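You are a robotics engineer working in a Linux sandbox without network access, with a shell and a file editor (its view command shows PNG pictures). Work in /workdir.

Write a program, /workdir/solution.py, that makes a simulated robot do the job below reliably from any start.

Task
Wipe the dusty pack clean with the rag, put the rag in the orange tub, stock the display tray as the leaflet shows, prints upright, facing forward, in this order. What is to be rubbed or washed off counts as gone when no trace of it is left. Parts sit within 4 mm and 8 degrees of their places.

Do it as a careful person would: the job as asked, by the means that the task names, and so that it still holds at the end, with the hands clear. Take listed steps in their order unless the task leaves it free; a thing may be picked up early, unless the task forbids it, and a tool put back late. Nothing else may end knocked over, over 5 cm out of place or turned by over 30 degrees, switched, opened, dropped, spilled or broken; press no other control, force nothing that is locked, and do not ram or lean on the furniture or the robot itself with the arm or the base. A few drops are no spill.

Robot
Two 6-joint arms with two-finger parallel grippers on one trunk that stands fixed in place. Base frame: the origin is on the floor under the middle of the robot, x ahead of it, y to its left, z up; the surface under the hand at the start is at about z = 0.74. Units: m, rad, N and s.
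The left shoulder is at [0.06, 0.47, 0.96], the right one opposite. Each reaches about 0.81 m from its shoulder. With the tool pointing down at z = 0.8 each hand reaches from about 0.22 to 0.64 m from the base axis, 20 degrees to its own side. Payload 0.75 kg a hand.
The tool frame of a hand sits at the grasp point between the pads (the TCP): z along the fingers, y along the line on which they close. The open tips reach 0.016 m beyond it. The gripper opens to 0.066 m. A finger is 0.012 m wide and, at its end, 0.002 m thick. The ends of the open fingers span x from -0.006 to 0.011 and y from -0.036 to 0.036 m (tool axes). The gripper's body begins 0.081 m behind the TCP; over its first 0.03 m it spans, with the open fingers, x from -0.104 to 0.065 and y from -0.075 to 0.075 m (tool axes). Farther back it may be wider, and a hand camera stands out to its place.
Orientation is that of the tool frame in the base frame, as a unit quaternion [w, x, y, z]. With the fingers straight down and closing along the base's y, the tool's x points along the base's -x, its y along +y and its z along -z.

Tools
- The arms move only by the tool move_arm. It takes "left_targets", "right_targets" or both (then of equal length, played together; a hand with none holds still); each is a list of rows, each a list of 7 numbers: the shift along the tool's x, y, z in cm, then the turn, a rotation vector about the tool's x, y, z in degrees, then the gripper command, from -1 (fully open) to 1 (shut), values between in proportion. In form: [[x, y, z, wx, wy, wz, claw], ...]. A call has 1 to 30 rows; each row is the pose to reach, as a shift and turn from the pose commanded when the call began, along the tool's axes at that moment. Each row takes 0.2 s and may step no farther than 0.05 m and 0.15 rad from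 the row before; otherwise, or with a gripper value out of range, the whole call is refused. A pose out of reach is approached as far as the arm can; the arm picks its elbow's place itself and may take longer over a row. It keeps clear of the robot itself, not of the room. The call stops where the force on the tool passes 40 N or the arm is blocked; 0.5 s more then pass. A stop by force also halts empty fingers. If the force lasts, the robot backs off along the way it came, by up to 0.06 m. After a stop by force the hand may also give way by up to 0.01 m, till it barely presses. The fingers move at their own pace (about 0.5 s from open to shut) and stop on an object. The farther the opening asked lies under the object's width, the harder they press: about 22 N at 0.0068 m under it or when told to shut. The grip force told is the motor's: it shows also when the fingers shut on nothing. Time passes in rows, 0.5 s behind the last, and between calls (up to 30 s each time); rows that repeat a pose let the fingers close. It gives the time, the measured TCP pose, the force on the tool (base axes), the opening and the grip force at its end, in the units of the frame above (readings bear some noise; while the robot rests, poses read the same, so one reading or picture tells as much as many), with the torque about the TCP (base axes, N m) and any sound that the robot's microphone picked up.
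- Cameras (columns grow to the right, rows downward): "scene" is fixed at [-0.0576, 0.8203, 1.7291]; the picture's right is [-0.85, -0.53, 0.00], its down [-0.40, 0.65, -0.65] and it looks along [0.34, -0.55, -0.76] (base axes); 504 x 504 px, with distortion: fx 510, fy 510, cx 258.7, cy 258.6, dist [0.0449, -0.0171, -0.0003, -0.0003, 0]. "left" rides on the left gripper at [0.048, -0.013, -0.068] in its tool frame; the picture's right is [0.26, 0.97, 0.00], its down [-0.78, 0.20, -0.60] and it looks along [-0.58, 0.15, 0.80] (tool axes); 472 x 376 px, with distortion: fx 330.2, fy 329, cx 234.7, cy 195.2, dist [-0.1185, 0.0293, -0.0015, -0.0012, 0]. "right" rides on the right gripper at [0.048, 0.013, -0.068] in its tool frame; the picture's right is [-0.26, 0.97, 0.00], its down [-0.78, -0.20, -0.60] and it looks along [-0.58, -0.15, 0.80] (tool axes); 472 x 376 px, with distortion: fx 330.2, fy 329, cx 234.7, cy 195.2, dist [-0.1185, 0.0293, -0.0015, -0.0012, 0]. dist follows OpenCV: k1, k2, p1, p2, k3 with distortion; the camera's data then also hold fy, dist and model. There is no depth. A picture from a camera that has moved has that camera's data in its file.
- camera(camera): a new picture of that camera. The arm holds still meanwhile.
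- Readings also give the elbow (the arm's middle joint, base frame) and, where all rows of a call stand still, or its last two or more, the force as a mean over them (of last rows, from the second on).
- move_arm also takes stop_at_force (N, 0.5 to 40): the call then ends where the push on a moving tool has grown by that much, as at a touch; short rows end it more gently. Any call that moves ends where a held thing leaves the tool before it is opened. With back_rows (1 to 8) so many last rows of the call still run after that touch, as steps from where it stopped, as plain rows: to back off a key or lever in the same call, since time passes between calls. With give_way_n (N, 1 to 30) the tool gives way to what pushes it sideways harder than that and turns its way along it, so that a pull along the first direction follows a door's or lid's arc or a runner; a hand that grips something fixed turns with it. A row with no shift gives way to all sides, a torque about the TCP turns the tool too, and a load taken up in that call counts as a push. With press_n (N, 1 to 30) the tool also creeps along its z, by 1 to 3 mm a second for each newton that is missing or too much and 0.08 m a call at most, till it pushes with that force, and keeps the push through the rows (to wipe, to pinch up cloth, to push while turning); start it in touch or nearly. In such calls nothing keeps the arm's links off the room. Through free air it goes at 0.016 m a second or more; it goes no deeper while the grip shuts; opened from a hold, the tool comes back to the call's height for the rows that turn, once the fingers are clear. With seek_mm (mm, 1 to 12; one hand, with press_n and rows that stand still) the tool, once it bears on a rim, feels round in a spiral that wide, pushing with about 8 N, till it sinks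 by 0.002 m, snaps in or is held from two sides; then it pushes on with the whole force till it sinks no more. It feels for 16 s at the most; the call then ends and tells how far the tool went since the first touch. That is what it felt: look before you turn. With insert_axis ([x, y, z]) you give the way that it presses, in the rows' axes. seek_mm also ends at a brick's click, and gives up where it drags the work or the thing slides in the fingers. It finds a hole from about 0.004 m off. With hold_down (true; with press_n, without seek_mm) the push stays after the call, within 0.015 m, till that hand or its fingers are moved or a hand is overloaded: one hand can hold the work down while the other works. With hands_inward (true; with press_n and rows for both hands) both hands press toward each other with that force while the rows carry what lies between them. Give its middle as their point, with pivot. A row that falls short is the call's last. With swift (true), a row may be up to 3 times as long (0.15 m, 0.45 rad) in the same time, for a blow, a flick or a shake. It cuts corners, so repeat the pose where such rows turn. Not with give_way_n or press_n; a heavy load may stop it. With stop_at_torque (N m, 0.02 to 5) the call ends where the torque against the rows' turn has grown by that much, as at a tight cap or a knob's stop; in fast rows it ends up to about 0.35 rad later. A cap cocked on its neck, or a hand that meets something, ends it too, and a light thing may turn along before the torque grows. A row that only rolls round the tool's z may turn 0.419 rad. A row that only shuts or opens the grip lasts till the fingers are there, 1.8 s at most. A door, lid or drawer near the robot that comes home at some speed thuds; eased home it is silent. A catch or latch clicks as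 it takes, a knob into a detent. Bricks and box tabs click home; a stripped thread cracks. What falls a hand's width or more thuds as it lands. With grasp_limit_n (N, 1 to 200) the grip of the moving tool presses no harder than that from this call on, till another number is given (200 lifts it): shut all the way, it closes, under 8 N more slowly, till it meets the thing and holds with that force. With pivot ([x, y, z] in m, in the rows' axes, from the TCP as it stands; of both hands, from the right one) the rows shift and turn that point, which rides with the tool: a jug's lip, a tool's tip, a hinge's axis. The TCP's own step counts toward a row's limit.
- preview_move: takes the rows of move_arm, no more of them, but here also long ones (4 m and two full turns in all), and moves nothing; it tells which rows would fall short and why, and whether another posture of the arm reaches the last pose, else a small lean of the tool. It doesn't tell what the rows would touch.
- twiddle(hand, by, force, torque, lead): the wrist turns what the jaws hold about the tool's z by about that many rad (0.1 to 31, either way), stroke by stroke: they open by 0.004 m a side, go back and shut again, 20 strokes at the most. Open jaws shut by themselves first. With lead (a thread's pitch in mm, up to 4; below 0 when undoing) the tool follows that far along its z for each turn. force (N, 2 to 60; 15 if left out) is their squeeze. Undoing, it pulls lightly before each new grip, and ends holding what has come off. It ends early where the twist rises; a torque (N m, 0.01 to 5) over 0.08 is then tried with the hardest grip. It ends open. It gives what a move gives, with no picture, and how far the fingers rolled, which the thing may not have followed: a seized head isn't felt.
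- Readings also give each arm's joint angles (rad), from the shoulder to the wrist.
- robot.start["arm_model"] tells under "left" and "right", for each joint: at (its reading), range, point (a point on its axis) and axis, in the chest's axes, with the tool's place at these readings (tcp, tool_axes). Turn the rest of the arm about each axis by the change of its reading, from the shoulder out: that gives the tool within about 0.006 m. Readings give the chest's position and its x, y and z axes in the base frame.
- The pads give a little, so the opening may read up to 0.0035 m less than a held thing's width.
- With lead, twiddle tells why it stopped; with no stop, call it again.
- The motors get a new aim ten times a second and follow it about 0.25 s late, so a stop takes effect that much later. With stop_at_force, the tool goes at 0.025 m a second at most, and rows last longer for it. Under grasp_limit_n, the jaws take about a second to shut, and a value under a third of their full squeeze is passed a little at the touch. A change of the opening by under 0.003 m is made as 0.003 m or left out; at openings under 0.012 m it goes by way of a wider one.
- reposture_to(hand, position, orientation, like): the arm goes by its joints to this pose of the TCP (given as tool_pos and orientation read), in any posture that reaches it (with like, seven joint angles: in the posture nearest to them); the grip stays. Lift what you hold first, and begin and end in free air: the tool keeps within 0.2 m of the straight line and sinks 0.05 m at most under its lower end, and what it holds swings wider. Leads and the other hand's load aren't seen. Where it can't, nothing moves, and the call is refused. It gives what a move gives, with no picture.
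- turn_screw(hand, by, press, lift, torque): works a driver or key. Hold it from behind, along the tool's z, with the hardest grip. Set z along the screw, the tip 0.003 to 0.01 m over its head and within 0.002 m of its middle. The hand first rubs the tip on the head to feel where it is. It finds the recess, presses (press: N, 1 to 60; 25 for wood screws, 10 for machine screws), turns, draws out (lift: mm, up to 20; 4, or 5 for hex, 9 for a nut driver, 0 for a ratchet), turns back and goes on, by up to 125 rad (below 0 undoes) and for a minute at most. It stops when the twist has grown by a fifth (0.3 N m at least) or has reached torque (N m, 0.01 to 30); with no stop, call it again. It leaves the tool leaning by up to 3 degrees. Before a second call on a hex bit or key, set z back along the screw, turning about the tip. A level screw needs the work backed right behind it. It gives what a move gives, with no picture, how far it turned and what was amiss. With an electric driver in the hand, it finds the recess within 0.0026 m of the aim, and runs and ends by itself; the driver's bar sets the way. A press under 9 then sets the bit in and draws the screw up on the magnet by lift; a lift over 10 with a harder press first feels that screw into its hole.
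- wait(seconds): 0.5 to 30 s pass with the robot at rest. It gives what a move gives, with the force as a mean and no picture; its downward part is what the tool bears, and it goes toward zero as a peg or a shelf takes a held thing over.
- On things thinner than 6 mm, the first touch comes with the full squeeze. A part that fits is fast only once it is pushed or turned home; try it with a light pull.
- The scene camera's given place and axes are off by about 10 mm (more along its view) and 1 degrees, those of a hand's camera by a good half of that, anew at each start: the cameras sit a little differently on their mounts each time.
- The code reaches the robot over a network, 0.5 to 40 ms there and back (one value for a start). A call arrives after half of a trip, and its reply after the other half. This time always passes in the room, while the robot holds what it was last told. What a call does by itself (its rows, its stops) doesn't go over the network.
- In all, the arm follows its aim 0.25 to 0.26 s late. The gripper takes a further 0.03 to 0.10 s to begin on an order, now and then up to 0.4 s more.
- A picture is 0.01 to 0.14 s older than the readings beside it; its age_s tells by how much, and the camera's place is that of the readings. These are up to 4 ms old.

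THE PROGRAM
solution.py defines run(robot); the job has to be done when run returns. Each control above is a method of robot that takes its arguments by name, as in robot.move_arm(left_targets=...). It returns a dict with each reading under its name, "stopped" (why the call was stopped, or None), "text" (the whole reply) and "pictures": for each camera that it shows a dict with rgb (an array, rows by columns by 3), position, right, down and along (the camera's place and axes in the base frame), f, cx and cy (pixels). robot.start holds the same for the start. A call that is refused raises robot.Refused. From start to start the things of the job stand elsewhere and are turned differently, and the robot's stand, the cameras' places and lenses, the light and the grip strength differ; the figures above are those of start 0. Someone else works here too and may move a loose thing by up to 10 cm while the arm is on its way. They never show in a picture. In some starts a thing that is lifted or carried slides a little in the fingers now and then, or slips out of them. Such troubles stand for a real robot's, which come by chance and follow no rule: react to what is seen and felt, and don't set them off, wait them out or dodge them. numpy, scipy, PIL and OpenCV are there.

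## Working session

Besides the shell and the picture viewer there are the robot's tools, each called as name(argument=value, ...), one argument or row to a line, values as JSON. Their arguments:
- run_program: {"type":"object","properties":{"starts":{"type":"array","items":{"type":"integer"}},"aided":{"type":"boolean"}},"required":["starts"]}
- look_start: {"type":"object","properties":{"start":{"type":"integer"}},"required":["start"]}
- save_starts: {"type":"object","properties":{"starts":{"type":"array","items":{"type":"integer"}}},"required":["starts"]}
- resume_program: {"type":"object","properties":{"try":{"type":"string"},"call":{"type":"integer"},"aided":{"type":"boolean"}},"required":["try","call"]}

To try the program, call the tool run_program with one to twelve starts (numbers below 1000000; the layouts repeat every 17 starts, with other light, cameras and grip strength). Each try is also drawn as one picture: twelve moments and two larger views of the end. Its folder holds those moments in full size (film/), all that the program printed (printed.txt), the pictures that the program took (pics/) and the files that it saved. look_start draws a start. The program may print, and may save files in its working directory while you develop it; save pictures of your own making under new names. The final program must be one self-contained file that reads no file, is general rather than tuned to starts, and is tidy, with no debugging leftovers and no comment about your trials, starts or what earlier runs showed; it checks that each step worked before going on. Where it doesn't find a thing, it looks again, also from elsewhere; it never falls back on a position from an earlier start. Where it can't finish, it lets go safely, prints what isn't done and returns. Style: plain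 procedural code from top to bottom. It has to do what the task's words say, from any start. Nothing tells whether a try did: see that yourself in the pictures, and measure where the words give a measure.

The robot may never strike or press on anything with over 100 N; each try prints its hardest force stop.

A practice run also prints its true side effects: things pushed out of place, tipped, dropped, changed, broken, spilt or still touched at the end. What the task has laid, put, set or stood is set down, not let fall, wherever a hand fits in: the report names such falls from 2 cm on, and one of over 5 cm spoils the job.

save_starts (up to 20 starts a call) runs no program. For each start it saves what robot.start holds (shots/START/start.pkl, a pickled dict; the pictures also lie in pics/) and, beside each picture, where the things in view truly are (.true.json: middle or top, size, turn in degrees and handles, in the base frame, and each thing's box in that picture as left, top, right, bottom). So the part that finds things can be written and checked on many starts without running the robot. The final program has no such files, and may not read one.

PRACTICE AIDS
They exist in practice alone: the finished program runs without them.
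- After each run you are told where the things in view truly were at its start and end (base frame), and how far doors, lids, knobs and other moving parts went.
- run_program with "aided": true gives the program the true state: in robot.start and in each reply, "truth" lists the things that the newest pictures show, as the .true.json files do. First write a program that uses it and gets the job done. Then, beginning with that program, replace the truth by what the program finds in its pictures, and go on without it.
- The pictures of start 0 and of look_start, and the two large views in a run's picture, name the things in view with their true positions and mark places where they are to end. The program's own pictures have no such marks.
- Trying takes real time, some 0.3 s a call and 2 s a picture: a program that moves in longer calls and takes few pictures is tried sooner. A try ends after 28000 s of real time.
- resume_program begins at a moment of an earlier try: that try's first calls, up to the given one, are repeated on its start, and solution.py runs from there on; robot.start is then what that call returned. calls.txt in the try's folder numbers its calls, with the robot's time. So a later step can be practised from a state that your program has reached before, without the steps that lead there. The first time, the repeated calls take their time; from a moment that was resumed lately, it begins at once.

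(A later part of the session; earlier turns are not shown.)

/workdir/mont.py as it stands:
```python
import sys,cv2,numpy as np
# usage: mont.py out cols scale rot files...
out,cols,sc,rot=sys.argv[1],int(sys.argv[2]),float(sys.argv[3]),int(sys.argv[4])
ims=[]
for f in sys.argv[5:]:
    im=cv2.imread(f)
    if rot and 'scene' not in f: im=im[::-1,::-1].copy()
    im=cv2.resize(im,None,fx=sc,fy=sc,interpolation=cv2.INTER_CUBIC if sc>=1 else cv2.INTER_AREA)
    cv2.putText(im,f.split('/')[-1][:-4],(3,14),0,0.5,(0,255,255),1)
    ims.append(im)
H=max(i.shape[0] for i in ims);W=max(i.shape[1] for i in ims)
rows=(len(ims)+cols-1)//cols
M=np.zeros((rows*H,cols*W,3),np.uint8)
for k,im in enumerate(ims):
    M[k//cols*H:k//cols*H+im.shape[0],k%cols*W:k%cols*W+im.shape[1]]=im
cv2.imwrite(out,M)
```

View /workdir/tmp/a.png

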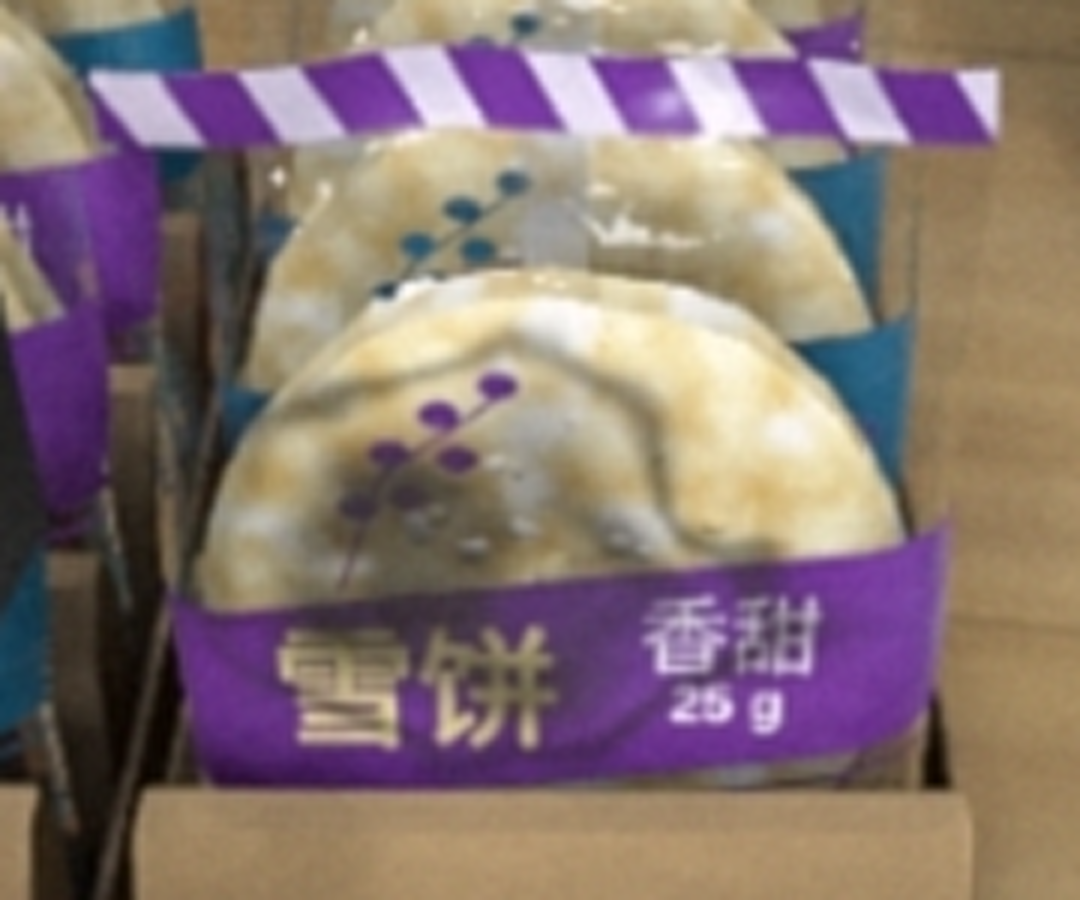

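```bash
mkdir -p /workdir/dev; cd /workdir; cat > dev/base.py <<'EOF'
import numpy as np, time, pickle, os, cv2
from scipy.spatial.transform import Rotation as Rot
np.set_printoptions(precision=4,suppress=True,linewidth=170)
def q2R(q): return Rot.from_quat([q[1],q[2],q[3],q[0]]).as_matrix()
def R2q(R):
    q=Rot.from_matrix(R).as_quat(); return [float(q[3]),float(q[0]),float(q[1]),float(q[2])]
DOWN=np.diag([-1.,1,-1])
def rv(*v): return Rot.from_rotvec(np.radians(v)).as_matrix()
def rx(a): return rv(a,0,0)
def ry(a): return rv(0,a,0)
def rz(a): return rv(0,0,a)
def logR(R): return Rot.from_matrix(R).as_rotvec()
def expR(w): return Rot.from_rotvec(w).as_matrix()
def T(p=(0,0,0),R=np.eye(3)):
    M=np.eye(4);M[:3,:3]=R;M[:3,3]=p;return M
inv=np.linalg.inv
SIDE={'left':1,'right':-1}
LO=np.array([-3.054,-1.815,0.035,-3.054,-1.832,-3.054]);HI=np.array([3.054,1.2217,3.106,3.054,2.199,3.054])
def fk(h,q,all=False):
    s=-SIDE[h];d=np.degrees(q)
    R=rz(s*d[0])@ry(d[1]);sh=np.array([0.06,0.47*SIDE[h],0.96]);e=sh+R@[0.0595,0,0.3]
    R=R@ry(d[2]);w=e+R@[0,0,0.3]
    R=R@rz(s*d[3])@ry(d[4])@rz(s*d[5]);p=w+R@[0,0,0.1998]
    return (T(p,R),sh,e,w) if all else T(p,R)
def ik(h,M,near=None):
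    s=-SIDE[h];w=M[:3,3]-0.1998*M[:3,2]-[0.06,0.47*SIDE[h],0.96]
    a=np.arctan2(w[1],w[0]);r=np.hypot(w[0],w[1]);D=np.linalg.norm(w);L=np.hypot(0.0595,0.3);o=np.arctan2(0.0595,0.3)
    c=(D*D-L*L-0.09)/(2*L*0.3)
    if abs(c)>1: return None
    b=np.arccos(c);q2=np.arctan2(r,w[2])-np.arctan2(0.3*np.sin(b),L+0.3*np.cos(b))-o;q3=b+o
    W=(rz(np.degrees(a))@ry(np.degrees(q2+q3))).T@M[:3,:3]
    q5=np.arccos(np.clip(W[2,2],-1,1));q4=np.arctan2(W[1,2],W[0,2]);q6=np.arctan2(W[2,1],-W[2,0])
    wrap=lambda x:(x+np.pi)%(2*np.pi)-np.pi
    c=[np.array([s*a,q2,q3,s*q4,q5,s*q6]),np.array([s*a,q2,q3,wrap(s*q4+np.pi),-q5,wrap(s*q6+np.pi)])]
    q=c[0] if near is None else min(c,key=lambda x:np.abs(x-near).sum())
    return q
def ok(q,m=0.03): return q is not None and (q>LO+m).all() and (q<HI-m).all()
def orth(A):
    u,_,v=np.linalg.svd(A);return u@v
CAM={'left':T([0.048,-0.013,-0.068],orth(np.array([[0.26,0.97,0],[-0.78,0.20,-0.60],[-0.58,0.15,0.80]]).T)),
     'right':T([0.048,0.013,-0.068],orth(np.array([[-0.26,0.97,0],[-0.78,-0.20,-0.60],[-0.58,-0.15,0.80]]).T))}
def campose(p): return T(p['position'],orth(np.array([p['right'],p['down'],p['along']]).T))
def pose(r,h): return T(r[h+'_tool_pos'],q2R(r[h+'_orientation']))
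def joints(r,h): return np.array(r[h+'_joint angles'])[[0,1,3,4,5,6]]
def KD(p): return np.array([[p['f'],0,p['cx']],[0,p['fy'],p['cy']],[0,0,1.]]),np.array(p['dist'],float)
def proj(p,C,X):
    X=(np.asarray(X,float).reshape(-1,3)-C[:3,3])@C[:3,:3]
    x=X[:,0]/X[:,2];y=X[:,1]/X[:,2];r=x*x+y*y;k1,k2,p1,p2,k3=p['dist'];g=1+k1*r+k2*r*r
    return np.stack([p['f']*(x*g+2*p1*x*y+p2*(r+2*x*x))+p['cx'],p['fy']*(y*g+p1*(r+2*y*y)+2*p2*x*y)+p['cy']],1)
def rays(p,uv):
    K,D=KD(p);n=cv2.undistortPointsIter(np.asarray(uv,float).reshape(-1,1,2),K,D,None,None,(3,20,1e-9)).reshape(-1,2)
    return np.c_[n,np.ones(len(n))]
def truth(r,name):
    return [t for t in r['truth'] if t['name']==name]
EOF
cat > dev/expl.py <<'EOF'
class Ex:
    def __init__(s,robot):
        s.robot=robot;s.r=robot.start;s.log=[('start',{},robot.start)]
        s.cmd={h:T(s.r[h+'_tool_pos'],DOWN) for h in SIDE};s.g={h:-1 for h in SIDE};s.n=0
    def call(s,name,**k):
        r=getattr(s.robot,name)(**k);s.n+=1
        if 'left_tool_pos' in r: s.r=r
        s.log.append((name,k,r,{h:s.cmd[h].copy() for h in SIDE},s.r));return r
    def sync(s,h): s.cmd[h]=pose(s.r,h)
    def go(s,h,M,g=None,hold=2,step=0.04,quiet=False,**k):
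        if g is not None: s.g[h]=g
        A=s.cmd[h];D=inv(A)@M;d=D[:3,3];w=logR(D[:3,:3])
        n=int(max(np.linalg.norm(d)/step,np.linalg.norm(w)/0.14*0.04/step))+1
        q=joints(s.r,h)
        for i in range(1,n+1):
            q2=ik(h,A@T(d*i/n,expR(w*i/n)),q)
            if not ok(q2,0.01) or np.abs(q2-q).max()>1.0:
                print('UNREACHABLE',h,M[:3,3],i,n,q2);return None
            q=q2
        fr=[i/n for i in range(1,n+1)]+[1]*hold
        while fr:
            B=inv(s.cmd[h]);rows=[]
            for f in fr[:30]:
                E=A@T(d*f,expR(w*f));X=B@E
                rows.append([float(x) for x in (*(X[:3,3]*100),*np.degrees(logR(X[:3,:3])),s.g[h])])
            fr=fr[30:];s.cmd[h]=E
            r=s.call('move_arm',**{h+'_targets':rows},**k)
            if r['stopped']: break
        P=pose(r,h)
        if not quiet: print(s.n,'go',h,M[:3,3],'err',np.round((P[:3,3]-M[:3,3])*1000,1),np.round(np.degrees(logR(P[:3,:3]@M[:3,:3].T)),1),'F',r[h+'_force'],'op',r[h+'_opening'],r[h+'_grip_force'],r['stopped'],r['t'])
        if r['stopped']: s.sync(h)
        return r
    def pic(s,c): return s.call('camera',camera=c)['pictures'][c]
    def look(s,h,target,dist,R,zmin=0.87):
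        c=CAM[h];p=np.array(target)-dist*(R@c[:3,2])-R@c[:3,3]
        if p[2]<zmin: print('too low',p);return
        if s.go(h,T(p,R)): return s.pic(h)
    def save(s): pickle.dump(s.log,open('log.pkl','wb'))
EOF
cat > dev/e1.py <<'EOF'
def run(robot):
    x=Ex(robot)
    try:
        tr={t['name']:t for t in robot.start['truth']}
        c=np.array(tr['display tray']['centre'])
        x.go('left',T([0.3,0.35,1.05],DOWN))
        for yaw,tilt,d in [(0,0,.33),(0,25,.3),(30,25,.3),(30,0,.3),(60,10,.28),(90,10,.28),(120,20,.28),(90,30,.3),(45,30,.3),(-30,20,.3),(-60,20,.3),(-90,20,.3),(-45,0,.3),(0,-15,.33),(30,-25,.35)]:
            x.look('right',c,d,rz(yaw)@ry(tilt)@DOWN)
        for off in [(-.105,.05,.02),(-.105,-.05,.02),(.11,0,.02)]:
            for yaw,tilt,d in [(0,0,.16),(0,30,.15),(80,10,.15)]:
                x.look('right',c+off,d,rz(yaw)@ry(tilt)@DOWN,0.82)
        x.go('right',T([0.42,-0.2,0.98],DOWN))
        c=np.array(tr['blue rack']['centre'])
        for yaw,tilt,d in [(0,0,.28),(0,30,.24),(45,10,.24),(90,0,.27),(90,30,.24),(45,0,.25),(-45,10,.24),(-90,0,.25),(-90,30,.22),(-135,20,.24),(-90,-15,.28),(-30,0,.3)]:
            x.look('right',c,d,rz(yaw)@ry(tilt)@DOWN)
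        x.go('right',T([0.42,-0.3,1.02],DOWN))
        for nm in ['purple price ticket','blue price ticket','red sign']:
            c=np.array(tr[nm]['centre'])
            for yaw,tilt,d in [(0,10,.3),(0,30,.26),(-60,10,.28),(-120,10,.26),(-60,30,.26)]:
                x.look('right',c,d,rz(yaw)@ry(tilt)@DOWN,0.93)
        c=np.array([0.52,0.19,0.8])
        for yaw,tilt,d in [(0,0,.3),(0,20,.28),(0,-20,.3),(-45,0,.3),(-90,0,.28),(-90,25,.28),(-90,-20,.33),(-45,20,.28),(45,10,.28),(90,10,.28),(0,0,.3)]:
            x.look('left',c,d,rz(yaw)@ry(tilt)@DOWN,0.91)
        x.pic('scene')
    finally: x.save()
EOF
cat dev/base.py dev/expl.py dev/e1.py > solution.py
```

```text
(no output)
```

run_program(
  starts=[1],
  aided=true,
)

```text
start 1: the program ran to its end; ended at 120 s after 106 calls; force stops 0; side effects: none; picture: runs/004_start1/film.png
truly, at the start (base frame, m): rag middle [0.282, 0.112, 0.752], its own corners [[0.368, 0.166, 0.747], [0.309, 0.109, 0.743], [0.225, 0.022, 0.743], [0.238, 0.169, 0.743]], 50% lying open; dusty pack middle [0.472, 0.136, 0.804], turned -82.0 degrees; tub top [0.303, 0.267, 0.744], turned -93.0 degrees; display tray middle [0.422, -0.094, 0.767], turned -86.0 degrees; purple rack middle [0.423, -0.511, 0.767], turned 107.0 degrees; new sweet cracker pack middle [0.493, 0.24, 0.804], turned -82.0 degrees; new sweet cracker pack middle [0.528, 0.245, 0.804], turned -82.0 degrees; new sweet cracker pack middle [0.578, 0.151, 0.804], turned -82.0 degrees; purple price ticket middle [0.276, -0.261, 0.785], turned -90.0 degrees; blue rack middle [0.466, -0.318, 0.767], turned 86.0 degrees; new salted cracker pack middle [0.457, 0.235, 0.804], turned -82.0 degrees; new salted cracker pack middle [0.507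, 0.141, 0.804], turned -82.0 degrees; new salted cracker pack middle [0.543, 0.146, 0.804], turned -82.0 degrees; new salted cracker pack middle [0.564, 0.25, 0.804], turned -82.0 degrees; blue price ticket middle [0.276, -0.341, 0.785], turned -90.0 degrees; red sign middle [0.279, -0.451, 0.83], turned -90.0 degrees
truly, at the end (base frame, m): rag middle [0.282, 0.112, 0.752], its own corners [[0.368, 0.166, 0.747], [0.309, 0.109, 0.743], [0.225, 0.022, 0.743], [0.238, 0.169, 0.743]], 50% lying open; dusty pack middle [0.472, 0.136, 0.804], turned -82.0 degrees; display tray middle [0.422, -0.094, 0.767], turned -86.0 degrees; purple rack middle [0.423, -0.511, 0.767], turned 107.0 degrees; new sweet cracker pack middle [0.493, 0.24, 0.804], turned -82.0 degrees; new sweet cracker pack middle [0.528, 0.245, 0.804], turned -82.0 degrees; new sweet cracker pack middle [0.578, 0.151, 0.804], turned -82.0 degrees; purple price ticket middle [0.276, -0.261, 0.785], turned -90.0 degrees; blue rack middle [0.466, -0.318, 0.767], turned 86.0 degrees; new salted cracker pack middle [0.457, 0.235, 0.804], turned -82.0 degrees; new salted cracker pack middle [0.507, 0.141, 0.804], turned -82.0 degrees; new salted cracker pack middle [0.543, 0.146, 0.804], turned -82.0 degrees; new salted cracker pack middle [0.564, 0.25, 0.804], turned -82.0 degrees; blue price ticket middle [0.276, -0.341, 0.785], turned -90.0 degrees; red sign middle [0.279, -0.451, 0.83], turned -90.0 degrees; delivery insert middle [0.509, 0.192, 0.767], turned -82.0 degrees
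 0.4] op 0.066 0.1 None 74.5
66 go right [ 0.2898 -0.2316  0.9577] err [-0.4  0.6  3.4] [-0.3  0.2  0.3] F [0.1, 0.4, 0.6] op 0.066 0.0 None 77.0
68 go right [ 0.1822 -0.3083  0.9765] err [ 2.9 -0.6  4.2] [-0.2  0.6 -0.4] F [0.4, 1.1, -0.3] op 0.066 0.0 None 79.5
70 go right [ 0.2574 -0.3144  0.9577] err [-2.6 -1.   2.9] [-0.3  0.7  0.3] F [-1.3, -1.0, 0.2] op 0.066 0.1 None 81.1
72 go right [ 0.2591 -0.2524  0.9588] err [ 1.1 -0.5  1.4] [-0.6  0.8  0.3] F [2.5, 1.3, -0.2] op 0.066 0.1 None 83.6
74 go right [ 0.3373 -0.288   0.941 ] err [-4.2  0.1  1.7] [-0.5  0.9  0.7] F [-0.8, 0.0, 0.2] op 0.066 0.0 None 86.1
76 go right [ 0.2898 -0.3116  0.9577] err [-4.2 -0.3  2.1] [-0.3  0.9  0.5] F [-2.1, 0.1, -0.5] op 0.066 0.0 None 88.7
78 go right [ 0.1852 -0.4183  1.0215] err [ 2.4 -0.9  4.7] [ 0.1  0.4 -0.1] F [0.2, 0.3, 0.5] op 0.066 0.0 None 91.2
80 go right [ 0.2604 -0.4244  1.0027] err [-1.1  0.3  2.1] [0.  0.7 0.6] F [-2.2, 0.5, -0.4] op 0.066 0.0 None 92.7
82 go right [ 0.2621 -0.3624  1.0038] err [ 2.  -1.1  3.6] [-0.   0.8  0. ] F [1.0, -0.6, 0.6] op 0.066 0.0 None 95.2
84 go right [ 0.3403 -0.398   0.986 ] err [-3.4  1.4  0.6] [0.2 1.1 0.8] F [-2.0, -0.4, -0.9] op 0.066 0.1 None 97.8
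86 go right [ 0.2928 -0.4216  1.0027] err [-2.4  1.5  2.5] [0.3 1.1 0.4] F [-1.9, 0.7, -1.1] op 0.066 0.0 None 100.3
88 go left [0.3944 0.1573 0.9723] err [-2.8  3.2  0.2] [ 1.   0.9 -0.3] F [-1.8, 2.7, -0.7] op 0.066 0.1 None 102.5
UNREACHABLE left [0.4663 0.1603 0.9859] 3 3 [0.5781 0.99   0.2452 0.2315 2.1894 0.6858]
90 go left [0.343  0.1573 0.919 ] err [-0.8  2.8 -3.7] [1.5 1.2 0.1] F [1.5, -2.4, -0.6] op 0.066 0.1 None 104.0
92 go left [0.408  0.2557 0.9723] err [-3.4  2.1  0.3] [ 0.9  1.  -0. ] F [-2.8, 1.5, -0.7] op 0.066 0.1 None 106.3
94 go left [0.4903 0.304  0.9563] err [-3.6 -0.3 -1.2] [0.5 1.  0.2] F [-3.8, 1.8, -0.7] op 0.066 0.1 None 108.5
96 go left [0.4903 0.2273 0.9899] err [-1.3  0.1 -1.5] [ 0.4  1.3 -0.4] F [-3.0, 2.9, -1.1] op 0.066 0.0 None 110.2
98 go left [0.4827 0.3915 0.9356] err [-1.5 -0.1 -5.7] [ 0.3  1.6 -0. ] F [2.7, -0.3, -0.1] op 0.066 0.0 None 112.3
100 go left [0.461  0.207  0.9859] err [-0.9  0.9 -0.5] [ 0.4  1.2 -0.5] F [-3.9, 2.9, -0.2] op 0.066 0.0 None 114.8
102 go left [0.4808 0.1088 0.9738] err [  0.5   0.9 -15.1] [ 1.3  2.  -0.1] F [3.1, -1.7, -0.1] op 0.066 0.1 None 118.2
UNREACHABLE left [0.5497 0.1048 0.9738] 2 6 None
104 go left [0.3944 0.1573 0.9723] err [ 0.4  0.7 -7.3] [1.1 1.4 0.3] F [2.8, -2.2, 0.0] op 0.066 0.1 None 120.3
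```

```bash
cd /workdir; P=runs/004_start1/pics; ls $P/*.png | xargs -n1 basename | tr '\n' ' '; python3 - <<'EOF'
import pickle
L=pickle.load(open('/workdir/runs/004_start1/log.pkl','rb'))
seen={}
for e in L:
    for t in e[2].get('truth',[]): seen[t['name']]=t
for n in ('delivery insert','orange tub'): print(seen.get(n))
print(list(seen))
EOF
python3 mont.py tmp/a.png 3 1.15 1 $(ls $P/0[0-2]*_right.png | sed -n '3,14p')
```

```text
000_left.png 000_right.png 000_scene.png 003_right.png 006_right.png 008_right.png 010_right.png 013_right.png 015_right.png 018_right.png 020_right.png 022_right.png 025_right.png 027_right.png 030_right.png 032_right.png 034_right.png 037_right.png 040_right.png 043_right.png 045_right.png 047_right.png 050_right.png 052_right.png 055_right.png 057_right.png 059_right.png 062_right.png 064_right.png 067_right.png 070_right.png 073_right.png 075_right.png 078_right.png 080_right.png 083_right.png 085_right.png 087_right.png 090_right.png 092_right.png 095_right.png 097_right.png 099_right.png 102_right.png 104_right.png 106_left.png 109_left.png 111_left.png 113_left.png 116_left.png 118_left.png 120_left.png 123_left.png 125_left.png 126_scene.png {'name': 'delivery insert', 'centre': [0.509, 0.192, 0.767], 'size': [0.196, 0.171, 0.055], 'yaw': -82.0, 'tilt': 0, 'foot_top_z': [0.74, 0.795]}
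None
['rag', 'dusty pack', 'tub', 'display tray', 'purple rack', 'new sweet cracker pack', 'purple price ticket', 'blue rack', 'new salted cracker pack', 'blue price ticket', 'red sign', 'delivery insert']
```

View /workdir/tmp/a.png

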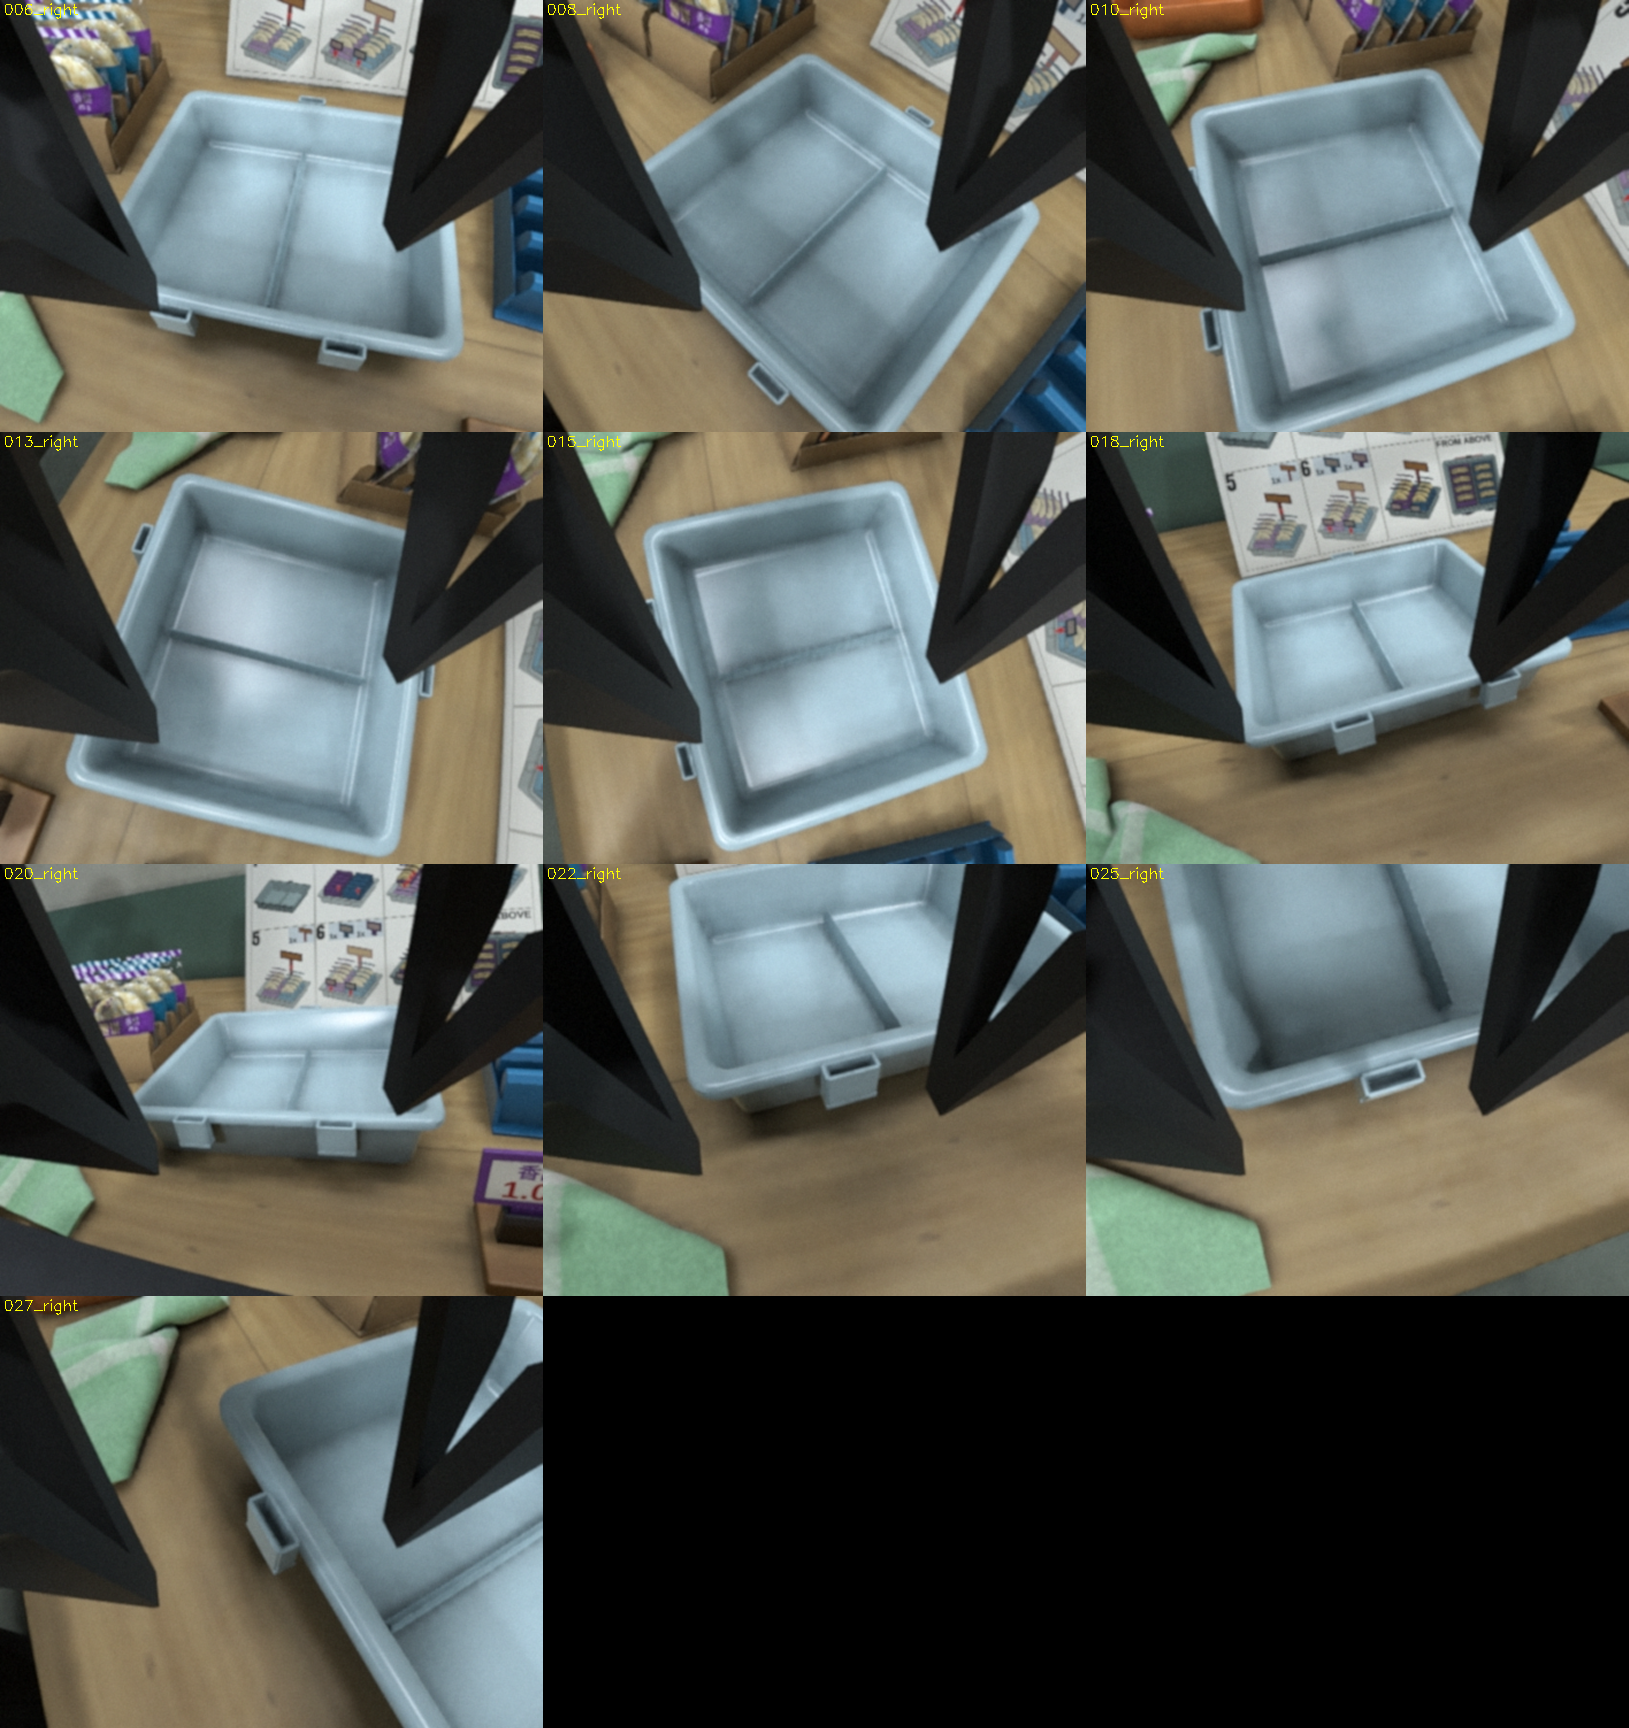

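```bash
cd /workdir; P=runs/004_start1/pics; python3 mont.py tmp/a.png 3 1.1 1 $P/{045,047,050,052,055,057,059,062,064}_right.png; python3 mont.py tmp/b.png 3 1.1 1 $P/{067,070,073,075,078,092,095,099,102}_right.png;  python3 mont.py tmp/c.png 3 1.1 1 $P/1{06,09,11,13,16,18,20,23,25}_left.png
```

```text
(no output)
```

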